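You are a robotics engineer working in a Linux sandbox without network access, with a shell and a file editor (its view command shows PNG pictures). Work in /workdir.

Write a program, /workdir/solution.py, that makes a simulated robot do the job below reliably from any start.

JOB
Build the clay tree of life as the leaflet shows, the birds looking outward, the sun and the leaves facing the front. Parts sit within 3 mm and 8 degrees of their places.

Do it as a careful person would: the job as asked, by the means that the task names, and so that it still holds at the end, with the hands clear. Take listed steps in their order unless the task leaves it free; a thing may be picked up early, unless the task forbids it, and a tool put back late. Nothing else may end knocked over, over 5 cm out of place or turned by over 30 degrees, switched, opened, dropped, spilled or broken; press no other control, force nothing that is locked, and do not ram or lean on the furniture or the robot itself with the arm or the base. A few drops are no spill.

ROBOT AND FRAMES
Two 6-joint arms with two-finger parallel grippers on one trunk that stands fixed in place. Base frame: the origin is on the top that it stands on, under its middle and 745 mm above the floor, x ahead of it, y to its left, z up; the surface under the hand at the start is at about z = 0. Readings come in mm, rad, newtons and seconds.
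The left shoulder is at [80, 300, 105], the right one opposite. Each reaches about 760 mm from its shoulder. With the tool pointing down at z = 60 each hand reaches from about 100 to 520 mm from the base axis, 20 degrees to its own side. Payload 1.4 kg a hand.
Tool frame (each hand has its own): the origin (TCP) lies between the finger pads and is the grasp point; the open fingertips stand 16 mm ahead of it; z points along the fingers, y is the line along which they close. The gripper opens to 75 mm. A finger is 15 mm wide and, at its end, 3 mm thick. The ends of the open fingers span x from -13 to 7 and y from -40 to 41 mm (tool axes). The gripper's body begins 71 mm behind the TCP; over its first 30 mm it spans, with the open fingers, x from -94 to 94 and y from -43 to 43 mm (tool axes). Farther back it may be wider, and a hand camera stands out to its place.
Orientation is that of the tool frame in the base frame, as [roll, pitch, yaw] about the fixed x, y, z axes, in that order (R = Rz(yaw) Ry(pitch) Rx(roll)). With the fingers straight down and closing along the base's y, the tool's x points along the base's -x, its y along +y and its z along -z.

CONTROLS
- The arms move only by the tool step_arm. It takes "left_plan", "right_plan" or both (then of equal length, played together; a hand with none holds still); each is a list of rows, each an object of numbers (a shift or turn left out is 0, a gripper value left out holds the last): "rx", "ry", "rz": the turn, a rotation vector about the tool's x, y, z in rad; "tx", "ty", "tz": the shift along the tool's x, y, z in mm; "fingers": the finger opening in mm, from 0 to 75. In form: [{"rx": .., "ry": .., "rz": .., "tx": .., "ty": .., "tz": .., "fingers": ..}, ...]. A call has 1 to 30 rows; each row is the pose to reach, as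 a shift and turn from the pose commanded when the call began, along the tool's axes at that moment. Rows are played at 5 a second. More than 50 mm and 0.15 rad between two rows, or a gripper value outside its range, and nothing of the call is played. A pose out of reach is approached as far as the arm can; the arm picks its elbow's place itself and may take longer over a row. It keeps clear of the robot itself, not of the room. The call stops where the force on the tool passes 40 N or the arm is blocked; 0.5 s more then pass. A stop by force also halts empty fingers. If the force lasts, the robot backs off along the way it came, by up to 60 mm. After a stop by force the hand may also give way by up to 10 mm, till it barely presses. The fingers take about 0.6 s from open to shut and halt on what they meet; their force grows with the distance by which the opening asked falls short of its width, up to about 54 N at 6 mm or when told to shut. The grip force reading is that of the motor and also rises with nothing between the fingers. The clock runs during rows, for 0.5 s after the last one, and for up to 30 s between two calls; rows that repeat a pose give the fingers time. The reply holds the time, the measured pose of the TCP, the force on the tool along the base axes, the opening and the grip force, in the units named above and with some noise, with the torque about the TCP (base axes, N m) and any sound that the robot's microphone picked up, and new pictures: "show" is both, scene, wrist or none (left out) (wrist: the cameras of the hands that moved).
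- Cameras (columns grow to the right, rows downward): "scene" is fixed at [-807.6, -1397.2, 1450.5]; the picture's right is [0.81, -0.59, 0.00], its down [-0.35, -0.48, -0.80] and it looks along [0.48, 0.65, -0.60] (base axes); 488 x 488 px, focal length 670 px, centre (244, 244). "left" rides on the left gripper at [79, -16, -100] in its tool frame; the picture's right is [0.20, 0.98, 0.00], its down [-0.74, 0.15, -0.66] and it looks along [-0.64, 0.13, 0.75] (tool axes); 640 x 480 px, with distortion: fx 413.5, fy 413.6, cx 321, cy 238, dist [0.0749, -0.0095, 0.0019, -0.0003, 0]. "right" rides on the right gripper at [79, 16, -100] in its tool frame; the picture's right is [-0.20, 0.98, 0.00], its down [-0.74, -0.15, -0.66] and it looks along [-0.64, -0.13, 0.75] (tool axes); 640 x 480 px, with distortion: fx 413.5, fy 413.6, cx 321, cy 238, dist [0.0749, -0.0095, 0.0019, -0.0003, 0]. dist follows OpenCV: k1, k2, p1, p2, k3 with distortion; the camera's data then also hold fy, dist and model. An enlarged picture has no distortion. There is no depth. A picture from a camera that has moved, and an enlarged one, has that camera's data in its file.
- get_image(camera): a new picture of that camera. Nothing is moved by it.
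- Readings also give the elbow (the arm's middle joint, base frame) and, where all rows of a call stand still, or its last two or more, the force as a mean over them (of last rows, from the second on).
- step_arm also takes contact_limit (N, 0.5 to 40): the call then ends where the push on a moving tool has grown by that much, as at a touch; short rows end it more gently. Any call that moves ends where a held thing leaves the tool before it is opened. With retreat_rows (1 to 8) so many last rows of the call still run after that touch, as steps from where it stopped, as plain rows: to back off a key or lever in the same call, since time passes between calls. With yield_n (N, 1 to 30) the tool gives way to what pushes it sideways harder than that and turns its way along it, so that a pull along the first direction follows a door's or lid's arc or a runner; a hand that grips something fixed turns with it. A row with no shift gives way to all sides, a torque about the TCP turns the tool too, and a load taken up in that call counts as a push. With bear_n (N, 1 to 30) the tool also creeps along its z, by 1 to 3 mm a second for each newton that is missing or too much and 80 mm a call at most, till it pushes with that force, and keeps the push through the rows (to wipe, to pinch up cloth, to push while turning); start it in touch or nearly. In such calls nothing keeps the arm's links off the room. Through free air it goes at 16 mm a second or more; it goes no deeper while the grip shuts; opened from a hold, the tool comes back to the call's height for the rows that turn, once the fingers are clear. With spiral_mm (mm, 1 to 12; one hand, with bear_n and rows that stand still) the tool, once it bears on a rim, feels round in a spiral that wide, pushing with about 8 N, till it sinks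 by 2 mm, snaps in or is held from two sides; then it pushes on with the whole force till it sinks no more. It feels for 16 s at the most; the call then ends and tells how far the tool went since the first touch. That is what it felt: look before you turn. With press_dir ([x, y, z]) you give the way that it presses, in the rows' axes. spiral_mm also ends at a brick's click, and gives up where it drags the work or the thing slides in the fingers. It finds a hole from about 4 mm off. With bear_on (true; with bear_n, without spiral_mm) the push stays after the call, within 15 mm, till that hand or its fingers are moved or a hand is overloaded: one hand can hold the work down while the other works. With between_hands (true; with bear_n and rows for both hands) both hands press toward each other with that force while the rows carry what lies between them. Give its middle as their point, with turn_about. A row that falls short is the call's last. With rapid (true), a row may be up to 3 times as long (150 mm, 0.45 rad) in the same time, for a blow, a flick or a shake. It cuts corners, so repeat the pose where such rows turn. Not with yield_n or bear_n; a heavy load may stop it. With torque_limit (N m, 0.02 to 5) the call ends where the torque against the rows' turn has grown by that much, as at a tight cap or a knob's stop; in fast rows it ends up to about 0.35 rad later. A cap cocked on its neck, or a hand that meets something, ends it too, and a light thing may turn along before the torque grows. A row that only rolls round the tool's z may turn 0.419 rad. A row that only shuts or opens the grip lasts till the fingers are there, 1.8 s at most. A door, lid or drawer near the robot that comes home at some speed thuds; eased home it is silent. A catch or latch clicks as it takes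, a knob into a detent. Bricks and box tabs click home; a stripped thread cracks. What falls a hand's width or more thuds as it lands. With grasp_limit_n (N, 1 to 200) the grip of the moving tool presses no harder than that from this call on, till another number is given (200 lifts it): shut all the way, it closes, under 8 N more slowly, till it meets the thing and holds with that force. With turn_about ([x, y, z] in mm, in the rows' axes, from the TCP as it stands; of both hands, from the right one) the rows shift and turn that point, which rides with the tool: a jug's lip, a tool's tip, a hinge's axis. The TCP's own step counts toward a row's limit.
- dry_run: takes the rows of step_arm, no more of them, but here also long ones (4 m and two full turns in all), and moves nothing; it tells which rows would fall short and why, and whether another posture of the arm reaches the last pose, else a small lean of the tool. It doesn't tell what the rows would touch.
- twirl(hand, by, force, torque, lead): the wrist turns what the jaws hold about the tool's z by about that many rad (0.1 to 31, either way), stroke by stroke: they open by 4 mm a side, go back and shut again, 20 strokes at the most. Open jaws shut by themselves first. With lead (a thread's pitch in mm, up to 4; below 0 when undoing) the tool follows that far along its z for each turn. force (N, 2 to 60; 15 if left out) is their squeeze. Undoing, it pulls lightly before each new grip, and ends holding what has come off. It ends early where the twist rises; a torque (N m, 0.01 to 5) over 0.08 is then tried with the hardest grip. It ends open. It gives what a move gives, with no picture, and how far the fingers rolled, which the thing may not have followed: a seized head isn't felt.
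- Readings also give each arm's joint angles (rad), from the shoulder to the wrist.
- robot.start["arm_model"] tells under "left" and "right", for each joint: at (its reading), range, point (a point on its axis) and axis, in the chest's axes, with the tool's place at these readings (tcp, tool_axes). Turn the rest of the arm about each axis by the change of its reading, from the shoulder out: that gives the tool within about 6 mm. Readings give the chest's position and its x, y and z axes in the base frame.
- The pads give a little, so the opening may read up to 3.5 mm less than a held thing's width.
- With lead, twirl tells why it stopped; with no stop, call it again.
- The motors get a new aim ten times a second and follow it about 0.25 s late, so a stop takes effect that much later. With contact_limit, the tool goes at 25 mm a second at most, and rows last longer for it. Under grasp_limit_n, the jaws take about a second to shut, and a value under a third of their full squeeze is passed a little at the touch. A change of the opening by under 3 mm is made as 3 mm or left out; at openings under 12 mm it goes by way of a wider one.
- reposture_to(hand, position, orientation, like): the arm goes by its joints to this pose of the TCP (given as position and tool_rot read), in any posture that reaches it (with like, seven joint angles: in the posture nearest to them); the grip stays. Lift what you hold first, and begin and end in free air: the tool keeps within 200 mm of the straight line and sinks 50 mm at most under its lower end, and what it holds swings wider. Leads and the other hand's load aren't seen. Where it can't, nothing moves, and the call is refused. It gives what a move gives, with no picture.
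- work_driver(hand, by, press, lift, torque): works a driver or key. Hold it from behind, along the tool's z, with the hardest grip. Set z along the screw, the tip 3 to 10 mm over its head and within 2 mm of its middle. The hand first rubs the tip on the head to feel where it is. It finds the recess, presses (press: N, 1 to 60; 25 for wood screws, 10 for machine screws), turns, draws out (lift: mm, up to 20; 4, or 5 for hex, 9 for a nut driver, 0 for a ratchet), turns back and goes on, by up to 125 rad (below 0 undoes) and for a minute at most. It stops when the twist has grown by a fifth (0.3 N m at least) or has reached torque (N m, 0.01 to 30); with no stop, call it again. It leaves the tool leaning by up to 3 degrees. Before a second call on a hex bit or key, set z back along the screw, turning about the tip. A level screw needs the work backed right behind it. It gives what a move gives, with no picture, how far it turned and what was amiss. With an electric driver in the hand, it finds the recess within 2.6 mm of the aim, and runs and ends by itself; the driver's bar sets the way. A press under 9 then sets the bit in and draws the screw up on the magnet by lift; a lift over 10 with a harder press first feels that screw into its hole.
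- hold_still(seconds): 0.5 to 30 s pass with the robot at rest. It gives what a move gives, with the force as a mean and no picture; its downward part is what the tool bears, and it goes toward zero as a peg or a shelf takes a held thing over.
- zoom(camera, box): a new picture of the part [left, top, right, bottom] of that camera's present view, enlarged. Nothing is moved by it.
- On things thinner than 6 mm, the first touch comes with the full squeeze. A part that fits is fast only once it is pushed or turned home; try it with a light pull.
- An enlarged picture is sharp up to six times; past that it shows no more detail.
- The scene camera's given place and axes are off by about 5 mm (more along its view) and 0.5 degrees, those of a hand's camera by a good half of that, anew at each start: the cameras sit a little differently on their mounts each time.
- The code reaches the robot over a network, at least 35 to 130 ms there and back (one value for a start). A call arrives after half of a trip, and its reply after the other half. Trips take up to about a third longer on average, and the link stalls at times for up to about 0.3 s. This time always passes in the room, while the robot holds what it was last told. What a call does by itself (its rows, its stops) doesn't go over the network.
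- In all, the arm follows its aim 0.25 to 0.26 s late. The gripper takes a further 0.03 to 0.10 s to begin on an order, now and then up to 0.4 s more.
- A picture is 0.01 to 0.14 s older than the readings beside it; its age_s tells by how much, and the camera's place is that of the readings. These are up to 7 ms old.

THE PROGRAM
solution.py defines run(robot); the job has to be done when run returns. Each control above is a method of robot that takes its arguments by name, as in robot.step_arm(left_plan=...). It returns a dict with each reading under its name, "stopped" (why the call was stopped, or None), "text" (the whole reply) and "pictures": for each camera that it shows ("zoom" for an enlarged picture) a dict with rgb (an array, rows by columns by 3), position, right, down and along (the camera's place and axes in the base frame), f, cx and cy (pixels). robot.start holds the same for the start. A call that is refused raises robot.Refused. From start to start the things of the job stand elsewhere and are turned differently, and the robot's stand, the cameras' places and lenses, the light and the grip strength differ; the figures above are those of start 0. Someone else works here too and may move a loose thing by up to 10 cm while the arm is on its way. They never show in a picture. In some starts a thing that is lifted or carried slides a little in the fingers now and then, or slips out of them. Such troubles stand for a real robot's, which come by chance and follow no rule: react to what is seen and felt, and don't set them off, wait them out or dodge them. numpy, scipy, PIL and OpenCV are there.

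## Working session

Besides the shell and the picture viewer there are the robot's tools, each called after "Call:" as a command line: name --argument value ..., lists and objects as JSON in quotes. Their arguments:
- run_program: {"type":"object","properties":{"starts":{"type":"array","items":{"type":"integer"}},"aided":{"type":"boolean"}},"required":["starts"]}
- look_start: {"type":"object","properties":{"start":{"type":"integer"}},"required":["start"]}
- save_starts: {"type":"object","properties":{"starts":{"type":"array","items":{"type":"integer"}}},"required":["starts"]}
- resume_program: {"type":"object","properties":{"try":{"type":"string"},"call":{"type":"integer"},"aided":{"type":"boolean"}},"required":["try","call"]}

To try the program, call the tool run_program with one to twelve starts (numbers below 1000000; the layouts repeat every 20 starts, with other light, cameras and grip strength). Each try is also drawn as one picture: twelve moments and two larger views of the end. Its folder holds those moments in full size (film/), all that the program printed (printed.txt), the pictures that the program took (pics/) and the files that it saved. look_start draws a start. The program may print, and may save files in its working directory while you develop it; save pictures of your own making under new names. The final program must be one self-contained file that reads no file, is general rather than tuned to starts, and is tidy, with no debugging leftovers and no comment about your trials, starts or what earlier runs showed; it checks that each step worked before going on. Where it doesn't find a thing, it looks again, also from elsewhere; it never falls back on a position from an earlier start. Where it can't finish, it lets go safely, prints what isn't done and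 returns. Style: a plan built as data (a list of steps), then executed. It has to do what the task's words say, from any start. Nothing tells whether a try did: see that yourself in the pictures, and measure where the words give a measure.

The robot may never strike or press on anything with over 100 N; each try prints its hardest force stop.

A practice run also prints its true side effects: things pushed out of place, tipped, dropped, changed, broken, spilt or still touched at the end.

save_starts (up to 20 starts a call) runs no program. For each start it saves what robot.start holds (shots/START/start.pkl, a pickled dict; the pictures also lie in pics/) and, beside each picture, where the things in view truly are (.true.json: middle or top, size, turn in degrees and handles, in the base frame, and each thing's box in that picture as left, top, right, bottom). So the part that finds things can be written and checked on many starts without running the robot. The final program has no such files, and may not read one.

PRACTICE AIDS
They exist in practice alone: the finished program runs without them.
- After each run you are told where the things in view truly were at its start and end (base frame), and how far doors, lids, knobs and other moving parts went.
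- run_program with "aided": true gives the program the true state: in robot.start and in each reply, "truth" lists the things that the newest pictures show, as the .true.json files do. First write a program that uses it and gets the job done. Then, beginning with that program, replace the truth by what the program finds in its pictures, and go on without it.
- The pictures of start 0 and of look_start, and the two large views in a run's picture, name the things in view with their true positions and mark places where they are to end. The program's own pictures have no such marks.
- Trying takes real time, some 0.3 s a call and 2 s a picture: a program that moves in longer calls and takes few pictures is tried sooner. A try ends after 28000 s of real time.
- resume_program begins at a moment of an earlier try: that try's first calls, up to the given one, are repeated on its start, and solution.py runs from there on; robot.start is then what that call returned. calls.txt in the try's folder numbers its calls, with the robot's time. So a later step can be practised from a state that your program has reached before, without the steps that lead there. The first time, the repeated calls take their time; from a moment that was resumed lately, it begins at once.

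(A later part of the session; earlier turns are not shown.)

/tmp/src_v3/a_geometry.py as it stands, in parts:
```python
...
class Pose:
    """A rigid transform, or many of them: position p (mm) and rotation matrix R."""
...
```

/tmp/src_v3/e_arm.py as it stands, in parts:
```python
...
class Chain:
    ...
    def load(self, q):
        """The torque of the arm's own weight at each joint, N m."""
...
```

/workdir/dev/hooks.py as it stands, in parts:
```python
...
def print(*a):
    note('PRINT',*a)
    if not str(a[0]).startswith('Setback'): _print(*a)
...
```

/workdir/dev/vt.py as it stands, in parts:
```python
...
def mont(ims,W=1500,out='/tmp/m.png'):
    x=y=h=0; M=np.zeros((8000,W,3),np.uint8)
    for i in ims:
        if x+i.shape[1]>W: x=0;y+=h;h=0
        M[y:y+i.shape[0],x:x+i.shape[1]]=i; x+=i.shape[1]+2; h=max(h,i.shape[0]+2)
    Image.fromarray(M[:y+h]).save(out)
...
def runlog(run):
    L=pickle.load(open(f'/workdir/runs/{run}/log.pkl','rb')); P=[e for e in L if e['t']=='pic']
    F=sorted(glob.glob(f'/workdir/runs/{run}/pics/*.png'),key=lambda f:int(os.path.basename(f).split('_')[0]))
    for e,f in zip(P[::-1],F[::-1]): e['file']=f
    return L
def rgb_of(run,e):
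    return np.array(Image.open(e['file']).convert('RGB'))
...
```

Call:
run_program --starts '[40,41,42,43,44,45,46,47,48,49,50,51]' --aided true

```text
start 40: the program ran to its end; ended at 2828 s after 1078 calls; force stops 0; side effects: none; picture: runs/019_start40/film.png
truly, at the start (base frame, mm): tree trunk middle [330.0, 95.0, 90.0], turned -90.0 degrees; long bough middle [460.0, 315.0, 35.0], turned -90.0 degrees; trunk bead middle [330.0, 462.0, 29.0], turned -90.0 degrees; short bough middle [460.0, -260.0, 32.0], turned -90.0 degrees; clay sun middle [330.0, -342.0, 47.0], turned -90.0 degrees; clay leaf middle [330.0, 289.0, 37.0], turned -90.0 degrees; pink clay flower middle [245.0, 346.0, 33.0], turned -90.0 degrees; candle holder middle [245.0, 288.0, 29.0], turned -90.0 degrees; yellow clay flower middle [245.0, 404.0, 33.0], turned -90.0 degrees; clay bird middle [330.0, 347.0, 37.0], turned -90.0 degrees; thin candle middle [245.0, 462.0, 47.0], turned -90.0 degrees; clay leaf middle [245.0, -283.0, 37.0], turned -90.0 degrees; pink clay flower middle [330.0, -168.0, 33.0], turned -90.0 degrees; candle holder middle [330.0, -226.0, 29.0], turned -90.0 degrees; clay bird middle [245.0, -225.0, 37.0], turned -90.0 degrees; thin candle middle [245.0, -342.0, 47.0], turned -90.0 degrees
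truly, at the end (base frame, mm): tree trunk middle [330.0, 95.0, 90.0], turned -90.0 degrees; long bough middle [332.0, 95.0, 95.0], turned -89.0 degrees; trunk bead middle [330.0, 462.0, 29.0], turned -90.0 degrees; short bough middle [460.0, -260.0, 32.0], turned -90.0 degrees; clay sun middle [330.0, -342.0, 47.0], turned -90.0 degrees; clay leaf middle [332.0, 151.0, 101.0], turned -90.0 degrees; pink clay flower middle [331.0, 195.0, 107.0], turned -107.0 degrees; candle holder middle [330.0, 244.0, 123.0], turned -88.0 degrees; yellow clay flower middle [245.0, 404.0, 33.0], turned -90.0 degrees; clay bird middle [330.0, 347.0, 37.0], turned -90.0 degrees; thin candle middle [245.0, 462.0, 47.0], turned -90.0 degrees; pink clay flower middle [333.0, -4.0, 107.0], turned -91.0 degrees; candle holder middle [365.0, -123.0, 27.0], turned 19.0 degrees; yellow clay flower middle [245.0, -168.0, 33.0], turned -90.0 degrees; clay bird middle [245.0, -225.0, 37.0], turned -90.0 degrees; thin candle middle [245.0, -342.0, 47.0], turned -90.0 degrees
left to do: ['right holder', 'bead', 'short bough', 'sun', 'left yellow flower', 'right yellow flower', 'left bird', 'right bird', 'left candle', 'right candle']

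start 41: the program ran to its end; ended at 1040 s after 394 calls; force stops 0; side effects: none; picture: runs/019_start41/film.png
truly, at the start (base frame, mm): tree trunk middle [330.0, 95.0, 90.0], turned -90.0 degrees; long bough middle [460.0, 315.0, 35.0], turned -90.0 degrees; trunk bead middle [330.0, 462.0, 29.0], turned -90.0 degrees; short bough middle [460.0, -260.0, 32.0], turned -90.0 degrees; clay sun middle [330.0, -342.0, 47.0], turned -90.0 degrees; clay leaf middle [330.0, 289.0, 37.0], turned -90.0 degrees; pink clay flower middle [245.0, 346.0, 33.0], turned -90.0 degrees; candle holder middle [245.0, 288.0, 29.0], turned -90.0 degrees; yellow clay flower middle [245.0, 404.0, 33.0], turned -90.0 degrees; clay bird middle [330.0, 347.0, 37.0], turned -90.0 degrees; thin candle middle [245.0, 462.0, 47.0], turned -90.0 degrees; clay leaf middle [245.0, -283.0, 37.0], turned -90.0 degrees; pink clay flower middle [330.0, -168.0, 33.0], turned -90.0 degrees; candle holder middle [330.0, -226.0, 29.0], turned -90.0 degrees; clay bird middle [245.0, -225.0, 37.0], turned -90.0 degrees; thin candle middle [245.0, -342.0, 47.0], turned -90.0 degrees
truly, at the end (base frame, mm): tree trunk middle [343.0, 164.0, 90.0], turned -90.0 degrees; long bough middle [346.0, 164.0, 95.0], turned -92.0 degrees; trunk bead middle [330.0, 462.0, 29.0], turned -90.0 degrees; short bough middle [460.0, -260.0, 32.0], turned -90.0 degrees; clay sun middle [330.0, -342.0, 47.0], turned -90.0 degrees; clay leaf middle [330.0, 289.0, 37.0], turned -90.0 degrees; pink clay flower middle [245.0, 346.0, 33.0], turned -90.0 degrees; candle holder middle [245.0, 288.0, 29.0], turned -90.0 degrees; yellow clay flower middle [245.0, 404.0, 33.0], turned -90.0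 degrees; clay bird middle [330.0, 347.0, 37.0], turned -90.0 degrees; thin candle middle [245.0, 462.0, 47.0], turned -90.0 degrees; clay leaf middle [348.0, 220.0, 101.0], turned -91.0 degrees; pink clay flower middle [330.0, -168.0, 33.0], turned -90.0 degrees; candle holder middle [330.0, -226.0, 29.0], turned -90.0 degrees; yellow clay flower middle [245.0, -168.0, 33.0], turned -90.0 degrees; clay bird middle [245.0, -225.0, 37.0], turned -90.0 degrees
left to do: ['right leaf', 'left pink flower', 'right pink flower', 'left holder', 'right holder', 'bead', 'short bough', 'sun', 'left yellow flower', 'right yellow flower', 'left bird', 'right bird', 'left candle', 'right candle']

start 42: the program did not end by itself; ended at 133 s after 57 calls; force stops 0; side effects: none; picture: runs/019_start42/film.png
truly, at the start (base frame, mm): tree trunk middle [330.0, 95.0, 90.0], turned -90.0 degrees; long bough middle [460.0, 315.0, 35.0], turned -90.0 degrees; trunk bead middle [330.0, 462.0, 29.0], turned -90.0 degrees; short bough middle [460.0, -260.0, 32.0], turned -90.0 degrees; clay sun middle [330.0, -342.0, 47.0], turned -90.0 degrees; clay leaf middle [330.0, 289.0, 37.0], turned -90.0 degrees; pink clay flower middle [245.0, 346.0, 33.0], turned -90.0 degrees; candle holder middle [245.0, 288.0, 29.0], turned -90.0 degrees; yellow clay flower middle [245.0, 404.0, 33.0], turned -90.0 degrees; clay bird middle [330.0, 347.0, 37.0], turned -90.0 degrees; thin candle middle [245.0, 462.0, 47.0], turned -90.0 degrees; clay leaf middle [245.0, -283.0, 37.0], turned -90.0 degrees; pink clay flower middle [330.0, -168.0, 33.0], turned -90.0 degrees; candle holder middle [330.0, -226.0, 29.0], turned -90.0 degrees; clay bird middle [245.0, -225.0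, 37.0], turned -90.0 degrees; thin candle middle [245.0, -342.0, 47.0], turned -90.0 degrees
truly, at the end (base frame, mm): tree trunk middle [330.0, 95.0, 90.0], turned -90.0 degrees; long bough middle [460.0, 315.0, 35.0], turned -90.0 degrees; trunk bead middle [330.0, 462.0, 29.0], turned -90.0 degrees; short bough middle [460.0, -260.0, 32.0], turned -90.0 degrees; clay sun middle [330.0, -342.0, 47.0], turned -90.0 degrees; clay leaf middle [330.0, 289.0, 37.0], turned -90.0 degrees; pink clay flower middle [245.0, 346.0, 33.0], turned -90.0 degrees; candle holder middle [245.0, 288.0, 29.0], turned -90.0 degrees; yellow clay flower middle [245.0, 404.0, 33.0], turned -90.0 degrees; clay bird middle [330.0, 347.0, 37.0], turned -90.0 degrees; thin candle middle [245.0, 462.0, 47.0], turned -90.0 degrees; clay leaf middle [245.0, -283.0, 37.0], turned -90.0 degrees; pink clay flower middle [330.0, -168.0, 33.0], turned -90.0 degrees; candle holder middle [330.0, -226.0, 29.0], turned -90.0 degrees; yellow clay flower middle [245.0, -168.0, 33.0], turned -90.0 degrees; clay bird middle [245.0, -225.0, 37.0], turned -90.0 degrees

start 43: the program ran to its end; ended at 1865 s after 618 calls; force stops 0; side effects: none; picture: runs/019_start43/film.png
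truly, at the start (base frame, mm): tree trunk middle [330.0, 95.0, 90.0], turned -90.0 degrees; long bough middle [460.0, 315.0, 35.0], turned -90.0 degrees; trunk bead middle [330.0, 462.0, 29.0], turned -90.0 degrees; short bough middle [460.0, -260.0, 32.0], turned -90.0 degrees; clay sun middle [330.0, -342.0, 47.0], turned -90.0 degrees; clay leaf middle [330.0, 289.0, 37.0], turned -90.0 degrees; pink clay flower middle [245.0, 346.0, 33.0], turned -90.0 degrees; candle holder middle [245.0, 288.0, 29.0], turned -90.0 degrees; yellow clay flower middle [245.0, 404.0, 33.0], turned -90.0 degrees; clay bird middle [330.0, 347.0, 37.0], turned -90.0 degrees; thin candle middle [245.0, 462.0, 47.0], turned -90.0 degrees; clay leaf middle [245.0, -283.0, 37.0], turned -90.0 degrees; pink clay flower middle [330.0, -168.0, 33.0], turned -90.0 degrees; candle holder middle [330.0, -226.0, 29.0], turned -90.0 degrees; clay bird middle [245.0, -225.0, 37.0], turned -90.0 degrees; thin candle middle [245.0, -342.0, 47.0], turned -90.0 degrees
truly, at the end (base frame, mm): tree trunk middle [330.0, 95.0, 90.0], turned -90.0 degrees; long bough middle [460.0, 315.0, 35.0], turned -90.0 degrees; trunk bead middle [330.0, 462.0, 29.0], turned -90.0 degrees; short bough middle [460.0, -260.0, 32.0], turned -90.0 degrees; clay sun middle [330.0, -342.0, 47.0], turned -90.0 degrees; clay leaf middle [330.0, 289.0, 37.0], turned -90.0 degrees; pink clay flower middle [245.0, 346.0, 33.0], turned -90.0 degrees; candle holder middle [245.0, 288.0, 29.0], turned -90.0 degrees; yellow clay flower middle [245.0, 404.0, 33.0], turned -90.0 degrees; clay bird middle [330.0, 347.0, 37.0], turned -90.0 degrees; thin candle middle [245.0, 462.0, 47.0], turned -90.0 degrees; clay leaf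 middle [245.0, -283.0, 37.0], turned -90.0 degrees; pink clay flower middle [330.0, -168.0, 33.0], turned -90.0 degrees; candle holder middle [330.0, -226.0, 29.0], turned -90.0 degrees; yellow clay flower middle [245.0, -168.0, 33.0], turned -90.0 degrees; clay bird middle [245.0, -225.0, 37.0], turned -90.0 degrees
left to do: ['pear', 'apple', 'long bough', 'left leaf', 'right leaf', 'left pink flower', 'right pink flower', 'left holder', 'right holder', 'bead', 'short bough', 'sun', 'left yellow flower', 'right yellow flower', 'left bird', 'right bird', 'left candle', 'right candle']

start 44: the program ran to its end; ended at 1990 s after 859 calls; force stops 0; side effects: none; picture: runs/019_start44/film.png
truly, at the start (base frame, mm): tree trunk middle [330.0, 95.0, 90.0], turned -90.0 degrees; long bough middle [460.0, 315.0, 35.0], turned -90.0 degrees; trunk bead middle [330.0, 462.0, 29.0], turned -90.0 degrees; short bough middle [460.0, -260.0, 32.0], turned -90.0 degrees; clay sun middle [330.0, -342.0, 47.0], turned -90.0 degrees; pink clay flower middle [245.0, 346.0, 33.0], turned -90.0 degrees; candle holder middle [245.0, 288.0, 29.0], turned -90.0 degrees; yellow clay flower middle [245.0, 404.0, 33.0], turned -90.0 degrees; clay bird middle [330.0, 347.0, 37.0], turned -90.0 degrees; thin candle middle [245.0, 462.0, 47.0], turned -90.0 degrees; clay leaf middle [245.0, -283.0, 37.0], turned -90.0 degrees; pink clay flower middle [330.0, -168.0, 33.0], turned -90.0 degrees; candle holder middle [330.0, -226.0, 29.0], turned -90.0 degrees; yellow clay flower middle [245.0, -168.0, 33.0], turned -90.0 degrees; clay bird middle [245.0, -225.0, 37.0], turned -90.0 degrees; thin candle middle [245.0, -342.0, 47.0], turned -90.0 degrees
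truly, at the end (base frame, mm): tree trunk middle [330.0, 95.0, 90.0], turned -90.0 degrees; long bough middle [333.0, 95.0, 95.0], turned -90.0 degrees; trunk bead middle [332.0, 95.0, 111.0], turned 167.0 degrees; short bough middle [332.0, 96.0, 154.0], turned -90.0 degrees; clay sun middle [332.0, 95.0, 191.0], turned -90.0 degrees; clay leaf middle [333.0, 150.0, 101.0], turned -91.0 degrees; pink clay flower middle [333.0, 195.0, 107.0], turned -106.0 degrees; candle holder middle [332.0, 243.0, 123.0], turned -89.0 degrees; yellow clay flower middle [332.0, 146.0, 165.0], turned 104.0 degrees; clay bird middle [332.0, 189.0, 187.0], turned 90.0 degrees; clay leaf middle [333.0, 40.0, 101.0], turned -90.0 degrees; pink clay flower middle [333.0, -5.0, 107.0], turned -91.0 degrees; candle holder middle [333.0, -54.0, 123.0], turned -88.0 degrees; yellow clay flower middle [333.0, 46.0, 165.0], turned -73.0 degrees; clay bird middle [332.0, 3.0, 187.0], turned -90.0 degrees; thin candle middle [333.0, -53.0, 163.0], turned 69.0 degrees
left to do: []

start 45: the program ran to its end; ended at 2571 s after 1079 calls; force stops 0; side effects: none; picture: runs/019_start45/film.png
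truly, at the start (base frame, mm): tree trunk middle [330.0, 95.0, 90.0], turned -90.0 degrees; long bough middle [460.0, 315.0, 35.0], turned -90.0 degrees; trunk bead middle [330.0, 462.0, 29.0], turned -90.0 degrees; short bough middle [460.0, -260.0, 32.0], turned -90.0 degrees; clay sun middle [330.0, -342.0, 47.0], turned -90.0 degrees; clay leaf middle [330.0, 289.0, 37.0], turned -90.0 degrees; pink clay flower middle [245.0, 346.0, 33.0], turned -90.0 degrees; candle holder middle [245.0, 288.0, 29.0], turned -90.0 degrees; yellow clay flower middle [245.0, 404.0, 33.0], turned -90.0 degrees; clay bird middle [330.0, 347.0, 37.0], turned -90.0 degrees; thin candle middle [245.0, 462.0, 47.0], turned -90.0 degrees; clay leaf middle [245.0, -283.0, 37.0], turned -90.0 degrees; candle holder middle [330.0, -226.0, 29.0], turned -90.0 degrees; clay bird middle [245.0, -225.0, 37.0], turned -90.0 degrees; thin candle middle [245.0, -342.0, 47.0], turned -90.0 degrees; clay pear middle [330.0, 404.0, 33.0], turned -90.0 degrees
truly, at the end (base frame, mm): tree trunk middle [330.0, 95.0, 90.0], turned -90.0 degrees; long bough middle [333.0, 95.0, 95.0], turned -90.0 degrees; trunk bead middle [333.0, 95.0, 111.0], turned 160.0 degrees; short bough middle [332.0, 95.0, 154.0], turned -90.0 degrees; clay sun middle [332.0, 95.0, 191.0], turned -90.0 degrees; clay leaf middle [333.0, 151.0, 101.0], turned -89.0 degrees; pink clay flower middle [332.0, 195.0, 107.0], turned -107.0 degrees; candle holder middle [333.0, 243.0, 123.0], turned -79.0 degrees; yellow clay flower middle [333.0, 145.0, 165.0], turned 117.0 degrees; clay bird middle [333.0, 187.0, 187.0], turned 89.0 degrees; thin candle middle [333.0, 243.0, 163.0], turned -151.0 degrees; clay leaf middle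 [333.0, 41.0, 101.0], turned -91.0 degrees; pink clay flower middle [332.0, -4.0, 107.0], turned -86.0 degrees; candle holder middle [332.0, -53.0, 123.0], turned -74.0 degrees; yellow clay flower middle [332.0, 45.0, 165.0], turned -57.0 degrees; clay bird middle [332.0, 2.0, 187.0], turned -91.0 degrees
left to do: []

start 46: the program ran to its end; ended at 2049 s after 875 calls; force stops 0; side effects: none; picture: runs/019_start46/film.png
truly, at the start (base frame, mm): tree trunk middle [330.0, 95.0, 90.0], turned -90.0 degrees; long bough middle [460.0, 315.0, 35.0], turned -90.0 degrees; trunk bead middle [330.0, 462.0, 29.0], turned -90.0 degrees; short bough middle [460.0, -260.0, 32.0], turned -90.0 degrees; clay sun middle [330.0, -342.0, 47.0], turned -90.0 degrees; clay leaf middle [330.0, 289.0, 37.0], turned -90.0 degrees; pink clay flower middle [245.0, 346.0, 33.0], turned -90.0 degrees; candle holder middle [245.0, 288.0, 29.0], turned -90.0 degrees; yellow clay flower middle [245.0, 404.0, 33.0], turned -90.0 degrees; clay bird middle [330.0, 347.0, 37.0], turned -90.0 degrees; thin candle middle [245.0, 462.0, 47.0], turned -90.0 degrees; clay leaf middle [245.0, -283.0, 37.0], turned -90.0 degrees; pink clay flower middle [330.0, -168.0, 33.0], turned -90.0 degrees; candle holder middle [330.0, -226.0, 29.0], turned -90.0 degrees; yellow clay flower middle [245.0, -168.0, 33.0], turned -90.0 degrees; clay bird middle [245.0, -225.0, 37.0], turned -90.0 degrees
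truly, at the end (base frame, mm): tree trunk middle [330.0, 95.0, 90.0], turned -90.0 degrees; long bough middle [332.0, 95.0, 95.0], turned -90.0 degrees; trunk bead middle [333.0, 95.0, 111.0], turned 165.0 degrees; short bough middle [332.0, 96.0, 154.0], turned -90.0 degrees; clay sun middle [332.0, 95.0, 191.0], turned -89.0 degrees; pink clay flower middle [332.0, 195.0, 107.0], turned -107.0 degrees; candle holder middle [333.0, 243.0, 123.0], turned -84.0 degrees; yellow clay flower middle [332.0, 146.0, 165.0], turned 119.0 degrees; clay bird middle [332.0, 189.0, 187.0], turned 90.0 degrees; thin candle middle [333.0, 244.0, 163.0], turned -155.0 degrees; clay leaf middle [333.0, 41.0, 101.0], turned -91.0 degrees; pink clay flower middle [332.0, -5.0, 107.0], turned -90.0 degrees; candle holder middle [332.0, -53.0, 123.0], turned -84.0 degrees; clay bird middle [333.0, 2.0, 187.0], turned -89.0 degrees; thin candle middle [332.0, -53.0, 163.0], turned 46.0 degrees; clay pear middle [298.0, 135.0, 37.0], turned 125.0 degrees
left to do: []

start 47: the program did not end by itself; ended at 417 s after 161 calls; force stops 0; side effects: tree lower is still touched; picture: runs/019_start47/film.png
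truly, at the start (base frame, mm): tree trunk middle [330.0, 95.0, 90.0], turned -90.0 degrees; long bough middle [460.0, 315.0, 35.0], turned -90.0 degrees; trunk bead middle [330.0, 462.0, 29.0], turned -90.0 degrees; short bough middle [460.0, -260.0, 32.0], turned -90.0 degrees; clay sun middle [330.0, -342.0, 47.0], turned -90.0 degrees; clay leaf middle [330.0, 289.0, 37.0], turned -90.0 degrees; pink clay flower middle [245.0, 346.0, 33.0], turned -90.0 degrees; candle holder middle [245.0, 288.0, 29.0], turned -90.0 degrees; yellow clay flower middle [245.0, 404.0, 33.0], turned -90.0 degrees; clay bird middle [330.0, 347.0, 37.0], turned -90.0 degrees; thin candle middle [245.0, 462.0, 47.0], turned -90.0 degrees; clay leaf middle [245.0, -283.0, 37.0], turned -90.0 degrees; pink clay flower middle [330.0, -168.0, 33.0], turned -90.0 degrees; candle holder middle [330.0, -226.0, 29.0], turned -90.0 degrees; yellow clay flower middle [245.0, -168.0, 33.0], turned -90.0 degrees; clay bird middle [245.0, -225.0, 37.0], turned -90.0 degrees
truly, at the end (base frame, mm): tree trunk middle [330.0, 95.0, 90.0], turned -90.0 degrees; long bough middle [307.0, 363.0, 289.0], turned -9.0 degrees; trunk bead middle [330.0, 462.0, 29.0], turned -90.0 degrees; short bough middle [460.0, -260.0, 32.0], turned -90.0 degrees; clay sun middle [330.0, -342.0, 47.0], turned -90.0 degrees; clay leaf middle [330.0, 289.0, 37.0], turned -90.0 degrees; pink clay flower middle [245.0, 346.0, 33.0], turned -90.0 degrees; candle holder middle [245.0, 288.0, 29.0], turned -90.0 degrees; yellow clay flower middle [245.0, 404.0, 33.0], turned -90.0 degrees; clay bird middle [330.0, 347.0, 37.0], turned -90.0 degrees; thin candle middle [245.0, 462.0, 47.0], turned -90.0 degrees; clay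 leaf middle [245.0, -283.0, 37.0], turned -90.0 degrees; pink clay flower middle [330.0, -168.0, 33.0], turned -90.0 degrees; candle holder middle [330.0, -226.0, 29.0], turned -90.0 degrees; yellow clay flower middle [245.0, -168.0, 33.0], turned -90.0 degrees; clay bird middle [245.0, -225.0, 37.0], turned -90.0 degrees

start 48: the program ran to its end; ended at 2352 s after 1004 calls; force stops 0; side effects: none; picture: runs/019_start48/film.png
truly, at the start (base frame, mm): tree trunk middle [330.0, 95.0, 90.0], turned -90.0 degrees; long bough middle [460.0, 315.0, 35.0], turned -90.0 degrees; trunk bead middle [330.0, 462.0, 29.0], turned -90.0 degrees; short bough middle [460.0, -260.0, 32.0], turned -90.0 degrees; clay sun middle [330.0, -342.0, 47.0], turned -90.0 degrees; clay leaf middle [330.0, 289.0, 37.0], turned -90.0 degrees; pink clay flower middle [245.0, 346.0, 33.0], turned -90.0 degrees; candle holder middle [245.0, 288.0, 29.0], turned -90.0 degrees; yellow clay flower middle [245.0, 404.0, 33.0], turned -90.0 degrees; clay bird middle [330.0, 347.0, 37.0], turned -90.0 degrees; thin candle middle [245.0, 462.0, 47.0], turned -90.0 degrees; clay leaf middle [245.0, -283.0, 37.0], turned -90.0 degrees; pink clay flower middle [330.0, -168.0, 33.0], turned -90.0 degrees; candle holder middle [330.0, -226.0, 29.0], turned -90.0 degrees; yellow clay flower middle [245.0, -168.0, 33.0], turned -90.0 degrees; clay bird middle [245.0, -225.0, 37.0], turned -90.0 degrees
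truly, at the end (base frame, mm): tree trunk middle [330.0, 95.0, 90.0], turned -90.0 degrees; long bough middle [333.0, 95.0, 95.0], turned -91.0 degrees; trunk bead middle [332.0, 95.0, 111.0], turned 159.0 degrees; short bough middle [333.0, 95.0, 154.0], turned -90.0 degrees; clay sun middle [332.0, 95.0, 191.0], turned -90.0 degrees; clay leaf middle [334.0, 150.0, 101.0], turned -89.0 degrees; pink clay flower middle [334.0, 195.0, 107.0], turned -90.0 degrees; candle holder middle [335.0, 243.0, 123.0], turned -76.0 degrees; yellow clay flower middle [333.0, 145.0, 165.0], turned 121.0 degrees; clay bird middle [333.0, 187.0, 187.0], turned 90.0 degrees; thin candle middle [335.0, 243.0, 163.0], turned -165.0 degrees; pink clay flower middle [331.0, -5.0, 107.0], turned -83.0 degrees; candle holder middle [330.0, -53.0, 123.0], turned -71.0 degrees; yellow clay flower middle [333.0, 45.0, 165.0], turned -58.0 degrees; clay bird middle [333.0, 2.0, 187.0], turned -90.0 degrees; thin candle middle [329.0, -54.0, 163.0], turned 50.0 degrees
left to do: []

start 49: the program did not end by itself; ended at 139 s after 57 calls; force stops 0; side effects: none; picture: runs/019_start49/film.png
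truly, at the start (base frame, mm): tree trunk middle [330.0, 95.0, 90.0], turned -90.0 degrees; long bough middle [460.0, 315.0, 35.0], turned -90.0 degrees; trunk bead middle [330.0, 462.0, 29.0], turned -90.0 degrees; short bough middle [460.0, -260.0, 32.0], turned -90.0 degrees; clay sun middle [330.0, -342.0, 47.0], turned -90.0 degrees; clay leaf middle [330.0, 289.0, 37.0], turned -90.0 degrees; pink clay flower middle [245.0, 346.0, 33.0], turned -90.0 degrees; candle holder middle [245.0, 288.0, 29.0], turned -90.0 degrees; yellow clay flower middle [245.0, 404.0, 33.0], turned -90.0 degrees; clay bird middle [330.0, 347.0, 37.0], turned -90.0 degrees; thin candle middle [245.0, 462.0, 47.0], turned -90.0 degrees; clay leaf middle [245.0, -283.0, 37.0], turned -90.0 degrees; pink clay flower middle [330.0, -168.0, 33.0], turned -90.0 degrees; candle holder middle [330.0, -226.0, 29.0], turned -90.0 degrees; yellow clay flower middle [245.0, -168.0, 33.0], turned -90.0 degrees; clay bird middle [245.0, -225.0, 37.0], turned -90.0 degrees
truly, at the end (base frame, mm): tree trunk middle [330.0, 95.0, 90.0], turned -90.0 degrees; long bough middle [460.0, 315.0, 35.0], turned -90.0 degrees; trunk bead middle [330.0, 462.0, 29.0], turned -90.0 degrees; short bough middle [460.0, -260.0, 32.0], turned -90.0 degrees; clay sun middle [330.0, -342.0, 47.0], turned -90.0 degrees; clay leaf middle [330.0, 289.0, 37.0], turned -90.0 degrees; pink clay flower middle [245.0, 346.0, 33.0], turned -90.0 degrees; candle holder middle [245.0, 288.0, 29.0], turned -90.0 degrees; yellow clay flower middle [245.0, 404.0, 33.0], turned -90.0 degrees; clay bird middle [330.0, 347.0, 37.0], turned -90.0 degrees; thin candle middle [245.0, 462.0, 47.0], turned -90.0 degrees; clay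 leaf middle [245.0, -283.0, 37.0], turned -90.0 degrees; pink clay flower middle [330.0, -168.0, 33.0], turned -90.0 degrees; candle holder middle [330.0, -226.0, 29.0], turned -90.0 degrees; yellow clay flower middle [245.0, -168.0, 33.0], turned -90.0 degrees; clay bird middle [245.0, -225.0, 37.0], turned -90.0 degrees

start 50: the program ran to its end; ended at 2098 s after 823 calls; force stops 0; side effects: none; picture: runs/019_start50/film.png
truly, at the start (base frame, mm): tree trunk middle [330.0, 95.0, 90.0], turned -90.0 degrees; long bough middle [460.0, 315.0, 35.0], turned -90.0 degrees; trunk bead middle [330.0, 462.0, 29.0], turned -90.0 degrees; short bough middle [460.0, -260.0, 32.0], turned -90.0 degrees; clay sun middle [330.0, -342.0, 47.0], turned -90.0 degrees; clay leaf middle [330.0, 289.0, 37.0], turned -90.0 degrees; pink clay flower middle [245.0, 346.0, 33.0], turned -90.0 degrees; candle holder middle [245.0, 288.0, 29.0], turned -90.0 degrees; yellow clay flower middle [245.0, 404.0, 33.0], turned -90.0 degrees; clay bird middle [330.0, 347.0, 37.0], turned -90.0 degrees; clay leaf middle [245.0, -283.0, 37.0], turned -90.0 degrees; candle holder middle [330.0, -226.0, 29.0], turned -90.0 degrees; yellow clay flower middle [245.0, -168.0, 33.0], turned -90.0 degrees; thin candle middle [245.0, -342.0, 47.0], turned -90.0 degrees; clay pear middle [330.0, 404.0, 33.0], turned -90.0 degrees; clay apple middle [330.0, -284.0, 31.0], turned -90.0 degrees
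truly, at the end (base frame, mm): tree trunk middle [330.0, 95.0, 90.0], turned -90.0 degrees; long bough middle [333.0, 95.0, 95.0], turned -90.0 degrees; trunk bead middle [333.0, 95.0, 111.0], turned 163.0 degrees; short bough middle [333.0, 95.0, 154.0], turned -90.0 degrees; clay sun middle [332.0, 95.0, 191.0], turned -90.0 degrees; clay leaf middle [334.0, 150.0, 101.0], turned -91.0 degrees; pink clay flower middle [334.0, 195.0, 107.0], turned -106.0 degrees; candle holder middle [333.0, 243.0, 123.0], turned -88.0 degrees; yellow clay flower middle [333.0, 146.0, 165.0], turned 120.0 degrees; clay bird middle [333.0, 189.0, 187.0], turned 90.0 degrees; thin candle middle [334.0, 243.0, 163.0], turned -149.0 degrees; clay leaf middle [333.0, 40.0, 101.0], turned -90.0 degrees; pink clay flower middle [332.0, -6.0, 107.0], turned -90.0 degrees; candle holder middle [332.0, -54.0, 123.0], turned -89.0 degrees; yellow clay flower middle [333.0, 46.0, 165.0], turned -60.0 degrees; clay bird middle [332.0, 2.0, 187.0], turned -89.0 degrees
left to do: []

start 51: the program ran to its end; ended at 2114 s after 880 calls; force stops 0; side effects: none; picture: runs/019_start51/film.png
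truly, at the start (base frame, mm): tree trunk middle [330.0, 95.0, 90.0], turned -90.0 degrees; long bough middle [460.0, 315.0, 35.0], turned -90.0 degrees; trunk bead middle [330.0, 462.0, 29.0], turned -90.0 degrees; short bough middle [460.0, -260.0, 32.0], turned -90.0 degrees; clay sun middle [330.0, -342.0, 47.0], turned -90.0 degrees; clay leaf middle [330.0, 289.0, 37.0], turned -90.0 degrees; pink clay flower middle [245.0, 346.0, 33.0], turned -90.0 degrees; candle holder middle [245.0, 288.0, 29.0], turned -90.0 degrees; yellow clay flower middle [245.0, 404.0, 33.0], turned -90.0 degrees; clay bird middle [330.0, 347.0, 37.0], turned -90.0 degrees; thin candle middle [245.0, 462.0, 47.0], turned -90.0 degrees; clay leaf middle [245.0, -283.0, 37.0], turned -90.0 degrees; pink clay flower middle [330.0, -168.0, 33.0], turned -90.0 degrees; candle holder middle [330.0, -226.0, 29.0], turned -90.0 degrees; yellow clay flower middle [245.0, -168.0, 33.0], turned -90.0 degrees; clay bird middle [245.0, -225.0, 37.0], turned -90.0 degrees
truly, at the end (base frame, mm): tree trunk middle [330.0, 95.0, 90.0], turned -90.0 degrees; long bough middle [333.0, 95.0, 95.0], turned -89.0 degrees; trunk bead middle [332.0, 96.0, 111.0], turned 164.0 degrees; short bough middle [333.0, 96.0, 154.0], turned -90.0 degrees; clay sun middle [332.0, 95.0, 191.0], turned -90.0 degrees; clay leaf middle [333.0, 151.0, 101.0], turned -89.0 degrees; pink clay flower middle [332.0, 196.0, 107.0], turned -107.0 degrees; candle holder middle [331.0, 243.0, 123.0], turned -87.0 degrees; yellow clay flower middle [333.0, 146.0, 165.0], turned 119.0 degrees; clay bird middle [333.0, 189.0, 187.0], turned 90.0 degrees; thin candle middle [331.0, 244.0, 163.0], turned -153.0 degrees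; clay leaf middle [334.0, 41.0, 101.0], turned -89.0 degrees; pink clay flower middle [334.0, -4.0, 107.0], turned -96.0 degrees; candle holder middle [334.0, -52.0, 123.0], turned -88.0 degrees; yellow clay flower middle [332.0, 46.0, 165.0], turned -60.0 degrees; clay bird middle [332.0, 3.0, 187.0], turned -90.0 degrees
left to do: []
```

```bash
cd /workdir; for s in 42 47 49; do echo "== $s"; cat runs/019_start$s/printed.txt | tail -5; tail -2 runs/019_start$s/calls.txt | cut -c1-150; done; dmesg 2>/dev/null | tail -5; cat /sys/fs/cgroup/memory.events 2>/dev/null; cat /sys/fs/cgroup/memory.max; free -m; grep -h PRINT runs/019_start*/log.txt /dev/null -H | sed 's/runs.019_start//;s/.log.txt//' | cut -c1-120; grep -c . /tmp/shift.txt; grep "==\|!!" /tmp/shift.txt
```

```text
== 42
56 124.5 s get_image
57 132.8 s step_arm
== 47
160 411.6 s step_arm
161 416.7 s step_arm
== 49
56 130.9 s get_image
57 138.8 s step_arm
               total        used        free      shared  buff/cache   available
Mem:            3984         340        3591          13         290        3644
Swap:              0           0           0
40:[107] PRINT Setback: the trunk is not to be seen.
40:[528] PRINT Setback: the right arm stopped: stopped in row 5 (right hand): the held thing left the tool; the commande
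40:[641] PRINT Setback: no holder is to be seen.
40:[749] PRINT Setback: no holder is to be seen.
40:[859] PRINT Setback: no holder is to be seen.
40:[970] PRINT Setback: no holder is to be seen.
40:[1078] PRINT Setback: no holder is to be seen.
40:[1078] PRINT left to do: ['right holder', 'bead', 'short bough', 'sun', 'left yellow flower', 'right yellow flower', 
41:[74] PRINT Setback: the trunk is not where it was.
41:[268] PRINT Setback: no grip brings the leaf to its place.
41:[270] PRINT Setback: no grip brings the leaf to its place.
41:[331] PRINT Setback: no grip brings the leaf to its place.
41:[333] PRINT Setback: no grip brings the leaf to its place.
41:[392] PRINT Setback: no grip brings the leaf to its place.
41:[394] PRINT Setback: no grip brings the leaf to its place.
41:[394] PRINT left to do: ['right leaf', 'left pink flower', 'right pink flower', 'left holder', 'right holder', 'bead'
43:[110] PRINT Setback: the trunk is not to be seen.
43:[171] PRINT Setback: the trunk has been moved.
43:[282] PRINT Setback: the trunk is not to be seen.
43:[393] PRINT Setback: the trunk is not to be seen.
43:[508] PRINT Setback: the trunk has been moved.
43:[618] PRINT Setback: the trunk is not to be seen.
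43:[618] PRINT left to do: ['pear', 'apple', 'long bough', 'left leaf', 'right leaf', 'left pink flower', 'right pink fl
44:[859] PRINT left to do: []
45:[1079] PRINT left to do: []
46:[875] PRINT left to do: []
47:[157] PRINT Setback: the long bough is not to be seen at its seat.
48:[239] PRINT Setback: the left arm stopped: out of reach.
48:[1004] PRINT left to do: []
50:[666] PRINT Setback: the bird is not to be seen in the hand.
50:[823] PRINT left to do: []
51:[745] PRINT Setback: the trunk is not where it was.
51:[880] PRINT left to do: []
284
== -95 0 0
== 95 0 0
== 0 95 0
    except Setback as e: fails+=1; OUT.append(f'!! {st.name}: {e}'); job.get_clear()
== 0 -95 0
== -68 -68 8
== 68 -68 -8
== -68 68 -8
    except Setback as e: fails+=1; OUT.append(f'!! {st.name}: {e}'); job.get_clear()
== 68 68 8
== -50 0 15
== 50 0 -15
== 0 -50 -25
== 0 50 25cat: /sys/fs/cgroup/memory.max: No such file or directory
```

```bash
cd /workdir; awk '/^==/{if(h)print h, n" carries", last; h=$0; n=0} / yaw /{n++; last=$1" "$2} /Setback|Error/{print "   ",$0} END{print h,n,last}' /tmp/shift.txt | cut -c1-150; sed -n '/== 0 95 0/,/== 0 -95/p' /tmp/shift.txt | head -30; grep -v "fit#\|sweep\|found" runs/019_start43/log.txt | head -20 | cut -c1-200
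```

```text
== -95 0 0 20 carries candle [
== 95 0 0 21 carries candle [
        raise Setback(f'no grip brings the {things[0].kind} to its place')
    Setback: no grip brings the leaf to its place
        except Setback as e: fails+=1; OUT.append(f'!! {st.name}: {e}'); job.get_clear()
    AttributeError: 'Arm' object has no attribute 'squeeze'
== 0 95 0 3 carries long bough
== 0 -95 0 19 carries candle [
== -68 -68 8 19 carries candle [
== 68 -68 -8 20 carries candle [
        raise Setback('the other hand finds no place to watch from')
    Setback: the other hand finds no place to watch from
        except Setback as e: fails+=1; OUT.append(f'!! {st.name}: {e}'); job.get_clear()
    AttributeError: 'Arm' object has no attribute 'squeeze'
== -68 68 -8 1 carries pear [351.
== 68 68 8 22 carries candle [
== -50 0 15 20 carries candle [
== 50 0 -15 22 carries candle [
== 0 -50 -25 21 carries candle [
== 0 50 25 21 candle [
== 0 95 0
pear          [351. 405.] left  yaw 94 -> -45 pitch 35 cost 6.2 watcher [-141. -214.  112.] angle 80 (7s)
apple         [ 350. -283.] right yaw -69 -> 45 pitch 35 cost 8.5 watcher [-142.  213.  113.] angle 80 (4s)
long bough    [480. 315.] left  yaw -75 -> -75 pitch 45 cost 5.4 watcher [-229. -115.  112.] angle 86 (2s)
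Traceback (most recent call last):
  File "/workdir/dev/sim.py", line 43, in play
    try: job.work_on(st)
         ~~~~~~~~~~~^^^^
  File "/workdir/src/k_job.py", line 102, in work_on
    target = self.redirect(seat) if any(arm.held for arm in self.room.arms) else self.fetch(step, seat)
                                                                                 ~~~~~~~~~~^^^^^^^^^^^^
  File "/workdir/src/k_job.py", line 85, in fetch
    seat, self.carry = plan_fetch(room, loose, seat)
                       ~~~~~~~~~~^^^^^^^^^^^^^^^^^^^
  File "/workdir/src/h_carry.py", line 157, in plan_fetch
    raise Setback(f'no grip brings the {things[0].kind} to its place')
Setback: no grip brings the leaf to its place

During handling of the above exception, another exception occurred:

Traceback (most recent call last):
  File "/workdir/dev/sim.py", line 50, in <module>
    a=sys.argv; play(prepare(a[1],[float(x) for x in (a[2:]+['0']*3)[:3]])); print(sorted(Counter(w[:2] for w in WAYS).items()),su
                ~~~~^^^^^^^^^^^^^^^^^^^^^^^^^^^^^^^^^^^^^^^^^^^^^^^^^^^^^^^
  File "/workdir/dev/sim.py", line 44, in play
    except Setback as e: fails+=1; OUT.append(f'!! {st.name}: {e}'); job.get_clear()
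                                                                     ~~~~~~~~~~~~~^^
  File "/workdir/src/k_job.py", line 129, in get_clear
    if not arm.held and arm.squeeze > 2:
                        ^^^^^^^^^^^
[110] area [[ 0 -500]
 [420 500]]
[110] STATE 0 call 110 real 549 cpu 42 {'reposture_to': 2, 'step_arm': 380, 'get_image': 56}
[110] PRINT Setback: the trunk is not to be seen.
[110] STATE c110 call 110 real 549 cpu 42 {'reposture_to': 2, 'step_arm': 380, 'get_image': 56}
[111]   fingers None gap 74.90 force 0.00
[112]   fingers None gap 74.90 force 0.10
[171] area [[ 0 -500]
 [420 500]]
[171] STATE 0 call 171 real 777 cpu 55 {'reposture_to': 2, 'step_arm': 558, 'get_image': 88}
[171] PRINT Setback: the trunk has been moved.
[171] STATE c171 call 171 real 777 cpu 55 {'reposture_to': 2, 'step_arm': 558, 'get_image': 88}
[172]   fingers None gap 74.90 force 0.10
[173]   fingers None gap 74.90 force 0.00
[282] area [[ 0 -500]
 [420 500]]
[282] STATE 0 call 282 real 1231 cpu 85 {'reposture_to': 2, 'step_arm': 911, 'get_image': 141}
[282] PRINT Setback: the trunk is not to be seen.
[282] STATE c282 call 282 real 1231 cpu 85 {'reposture_to': 2, 'step_arm': 911, 'get_image': 141}
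[283]   fingers None gap 74.90 force 0.20
```

View /workdir/runs/019_start43/film.png

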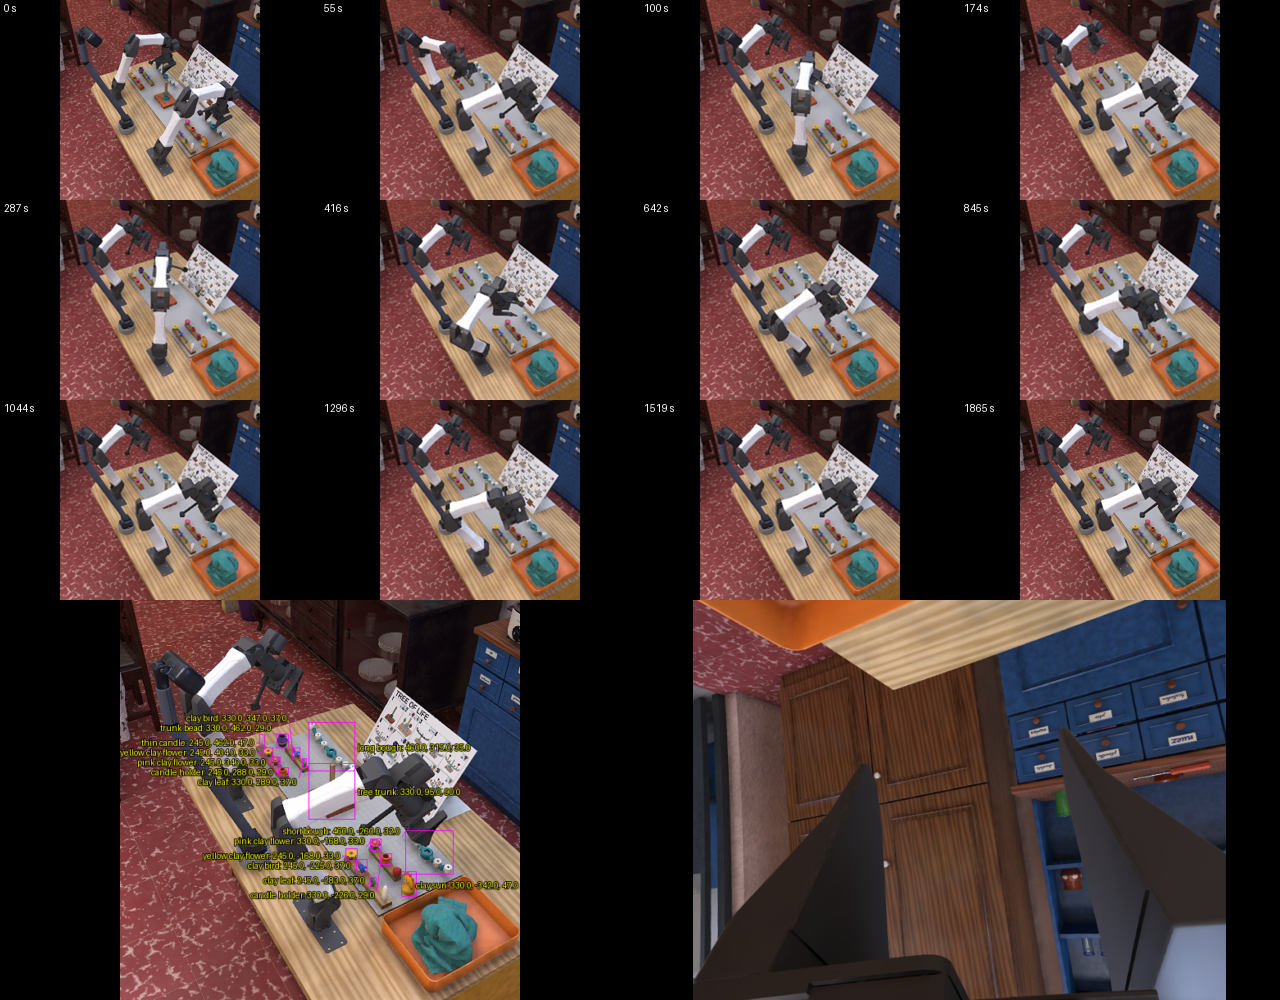

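```bash
cd /workdir/dev; cat fits.py; cat > /tmp/t.py <<'EOF'
from vt import *
for r in ('019_start43','019_start40','019_start44'):
    L=pickle.load(open(f'/workdir/runs/{r}/log.pkl','rb')); print(r)
    for i,e in enumerate(L):
        if e['t']=='fit' and e['call']<180 and e['quiet'] and (e['kind']=='trunk' and e['search'] or not isinstance(e['kind'],str)): print(i,e['call'],e['kind'],e['guess'][0],e['pose'][0],round(Pose(*e['pose']).yaw),round(e['score'],2),e['scores'])
EOF
PYTHONPATH=. python3 /tmp/t.py
```

```text
# fits.py RUN SIZE idx... : draw logged fits
from vt import *
def shape_of(n): return SHAPES[n] if isinstance(n,str) else hand_shape(n[1],n[2])
def load_fit(L,run,i):
    e=L[i]; pics=[]
    for call,cam,hands in e['pics']:
        pe=[x for x in L if x['t']=='pic' and x['call']==call][0]; p=picture(run,pe); p.camera=Pose(*cam); p.hands=[(shape_of(n),Pose(*q)) for n,q in hands]; pics.append(p)
    return e,pics,shape_of(e['kind']),[(shape_of(n),Pose(*q)) for n,q in e['others'] if n]
if __name__=='__main__':
    run=sys.argv[1]; L=runlog(run); ims=[]
    for a in sys.argv[3:]:
        e,pics,S,others=load_fit(L,run,int(a.rstrip('wr')))
        if 'r' in a:
            f=Fit(pics,S,Pose(*e['guess']),e['spread'],others,e['search'],e['focus']); e=dict(e,pose=(f.pose.p,f.pose.R),scores=f.scores)
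        for p,s in zip(pics,e['scores']): ims.append(draw(p,[(S,Pose(*e['pose']))],others,f"{a} {s:.2f}",crop='w' not in a,size=int(sys.argv[2]),focus=e['focus']))
    mont(ims,1520)Traceback (most recent call last):
  File "/tmp/t.py", line 1, in <module>
    from vt import *
  File "/workdir/dev/vt.py", line 4, in <module>
    for _f in sorted(glob.glob('/workdir/src/[a-y]_*.py')): exec(compile(open(_f).read(),_f,'exec'))
                                                            ~~~~^^^^^^^^^^^^^^^^^^^^^^^^^^^^^^^^^^^^
  File "/workdir/src/a_geometry.py", line 7, in <module>
    import cv2
ModuleNotFoundError: No module named 'cv2'
```

```bash
cd /workdir/dev; cat > py <<'EOF'
#!/bin/sh
cd /workdir/dev; OMP_NUM_THREADS=1 PYTHONPATH=$PYTHONPATH:/workdir/dev exec python3 "$@"
EOF
chmod +x py; ./py /tmp/t.py
```

```text
019_start43
12 30 ('hand', 75, 1) [0. 0. 0.] [-4.65 -0.12  5.01] 0 0.81 [0.78 0.8  0.8  0.81 0.83]
25 56 ('hand', 75, -1) [0. 0. 0.] [ 1.92  0.39 -1.98] 0 0.81 [0.82 0.8  0.81 0.8  0.8 ]
26 57 trunk [ 452. -484.    0.] [ 451.94 -483.28   -0.04] 90 0.17 [0.17]
27 57 trunk [204. 348.   0.] [203.14 350.84  -0.01] -152 0.06 [0.06 0.06]
28 57 trunk [312.  96.   0.] [313.02  95.59  -0.02] 0 0.87 [0.9  0.79 0.9  0.83 0.91]
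29 57 trunk [308. 120.   0.] [307.97 115.88  -0.09] -180 0.24 [0.2  0.28 0.17 0.2  0.32]
44 84 trunk [ 452. -484.    0.] [ 452.   -483.41   -0.02] 90 0.17 [0.17]
45 84 trunk [216. 324.   0.] [217.   323.4    0.01] -31 0.03 [0.03]
46 84 trunk [312.  96.   0.] [313.01  95.59  -0.02] 0 0.87 [0.9  0.79 0.9  0.84 0.91]
47 84 trunk [308. 120.   0.] [307.96 115.85  -0.07] -180 0.24 [0.2  0.28 0.17 0.2  0.32]
62 110 trunk [ 452. -484.    0.] [ 449.72 -485.53   -0.08] 83 0.1 [0.13 0.08 0.09]
63 110 trunk [ 484. -484.    0.] [ 490.41 -486.43    0.43] 88 0.17 [0.13 0.19 0.2 ]
64 110 trunk [312.  96.   0.] [313.02  95.66  -0.19] 0 0.86 [0.89 0.79 0.9  0.85 0.84]
65 110 trunk [308. 120.   0.] [307.95 115.56  -0.15] 180 0.23 [0.2  0.28 0.18 0.2  0.28]
94 167 trunk [328.  96.   0.] [332.87  95.65   0.44] 0 0.74 [0.74]
95 167 trunk [304. 108.   0.] [303.61 104.16   0.01] -90 0.16 [0.16]
100 167 trunk [312.  96.   0.] [313.06  95.63  -0.17] 0 0.83 [0.91 0.77 0.92 0.71 0.83]
101 167 trunk [312. 128.   0.] [308.04 123.58  -0.23] -180 0.25 [0.19 0.35 0.27 0.21 0.18]
108 171 trunk [332.87  95.65   0.44] [332.87  95.65   0.44] 0 0.0 []
019_start40
12 28 ('hand', 75, 1) [0. 0. 0.] [ 3.23 -2.6   2.88] 0 0.81 [0.8  0.8  0.81 0.81 0.79]
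25 54 ('hand', 75, -1) [0. 0. 0.] [-3.24  2.64  3.92] 0 0.79 [0.8  0.8  0.77 0.79 0.78]
26 55 trunk [332.  96.   0.] [333.12  95.55  -0.16] 0 0.82 [0.79 0.83 0.84 0.8 ]
27 55 trunk [332.  72.   0.] [328.04  73.15   0.04] 180 0.23 [0.23 0.24 0.24 0.21]
32 55 trunk [ 240. -452.    0.] [ 243.   -452.03    0.03] -80 0.12 [0.12]
33 55 trunk [ 184. -456.    0.] [ 182.66 -453.33   -0.  ] 96 0.09 [0.09]
44 80 trunk [332.  96.   0.] [333.14  95.57  -0.11] 0 0.84 [0.91 0.79 0.83 0.84 0.84]
45 80 trunk [332.  72.   0.] [328.11  73.01   0.01] 180 0.25 [0.23 0.29 0.25 0.24 0.21]
50 80 trunk [ 240. -452.    0.] [ 243.38 -451.44    0.01] -81 0.12 [0.12]
51 80 trunk [ 184. -452.    0.] [ 183.1  -450.56    0.01] 94 0.1 [0.1]
62 107 trunk [332.  96.   0.] [333.14  95.58  -0.12] 0 0.85 [0.91 0.79 0.83 0.84 0.84]
63 107 trunk [332.  72.   0.] [328.14  73.08  -0.05] 180 0.25 [0.23 0.29 0.25 0.24 0.22]
68 107 trunk [ 180. -448.    0.] [ 179.08 -445.18    0.04] 85 0.11 [0.08 0.14]
69 107 trunk [340. 108.   0.] [336.55  99.78  -0.3 ] 103 0.23 [0.23]
94 165 trunk [332.  96.   0.] [333.05  95.56  -0.1 ] 0 0.83 [0.88 0.82 0.81 0.81]
95 165 trunk [332. 128.   0.] [328.05 123.75   0.05] 180 0.22 [0.26 0.21 0.2  0.21 0.21]
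100 165 trunk [324.  76.   0.] [327.97  76.32   0.68] 180 0.3 [0.3]
101 165 trunk [332. 104.   0.] [333.03  95.59   0.14] 180 0.57 [0.57]
108 169 trunk [333.05  95.56  -0.1 ] [333.17  95.51  -0.13] 0 0.77 [0.75 0.79]
109 169 trunk [332.  96.   0.] [333.05  95.56  -0.1 ] 0 0.83 [0.88 0.82 0.81 0.81]
110 169 trunk [332.  68.   0.] [332.97  67.63   0.31] 0 0.23 [0.25 0.23 0.16 0.29]
019_start44
12 29 ('hand', 75, 1) [0. 0. 0.] [ 3.58 -2.54 -3.66] 0 0.8 [0.8  0.81 0.8  0.79 0.77]
25 55 ('hand', 75, -1) [0. 0. 0.] [-0.71  0.25  3.69] 0 0.81 [0.82 0.8  0.81 0.8  0.79]
26 56 trunk [316. 116.   0.] [313.1  115.63  -0.2 ] 0 0.79 [0.81 0.77 0.76 0.81]
27 56 trunk [312.  88.   0.] [312.91  88.04   0.25] 0 0.2 [0.23 0.17 0.2 ]
32 56 trunk [332.  96.   0.] [332.72  95.34   0.2 ] 0 0.8 [0.81 0.8  0.78 0.76 0.86]
33 56 trunk [328. 128.   0.] [327.65 126.69   0.4 ] 180 0.2 [0.17 0.16 0.21 0.16 0.34]
40 61 trunk [313.1  115.63  -0.2 ] [314.76 115.39  -1.45] 0 0.72 [0.6  0.86]
41 61 trunk [312. 116.   0.] [313.04 115.56  -0.25] 0 0.77 [0.81 0.77 0.7  0.75 0.8 ]
42 61 trunk [312. 148.   0.] [307.7  143.58   0.37] -180 0.19 [0.2  0.19 0.17 0.17 0.19]
```

```bash
cd /workdir/dev; cat > /tmp/t.py <<'EOF'
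from vt import *
r='019_start43'; L=runlog(r); ims=[]
P=[e for e in L if e['t']=='pic' and e['call']<172]
for e in [e for e in P if e['side']=='left'][:22]+P[-2:]:
    im=cv2.resize(rgb_of(r,e),None,fx=.39,fy=.39,interpolation=cv2.INTER_AREA); cv2.putText(im,f"{e['call']} {e['p'].round()}",(3,12),0,.4,(255,255,0)); ims.append(im)
mont(ims,1520)
EOF
./py /tmp/t.py
```

```text
(no output)
```

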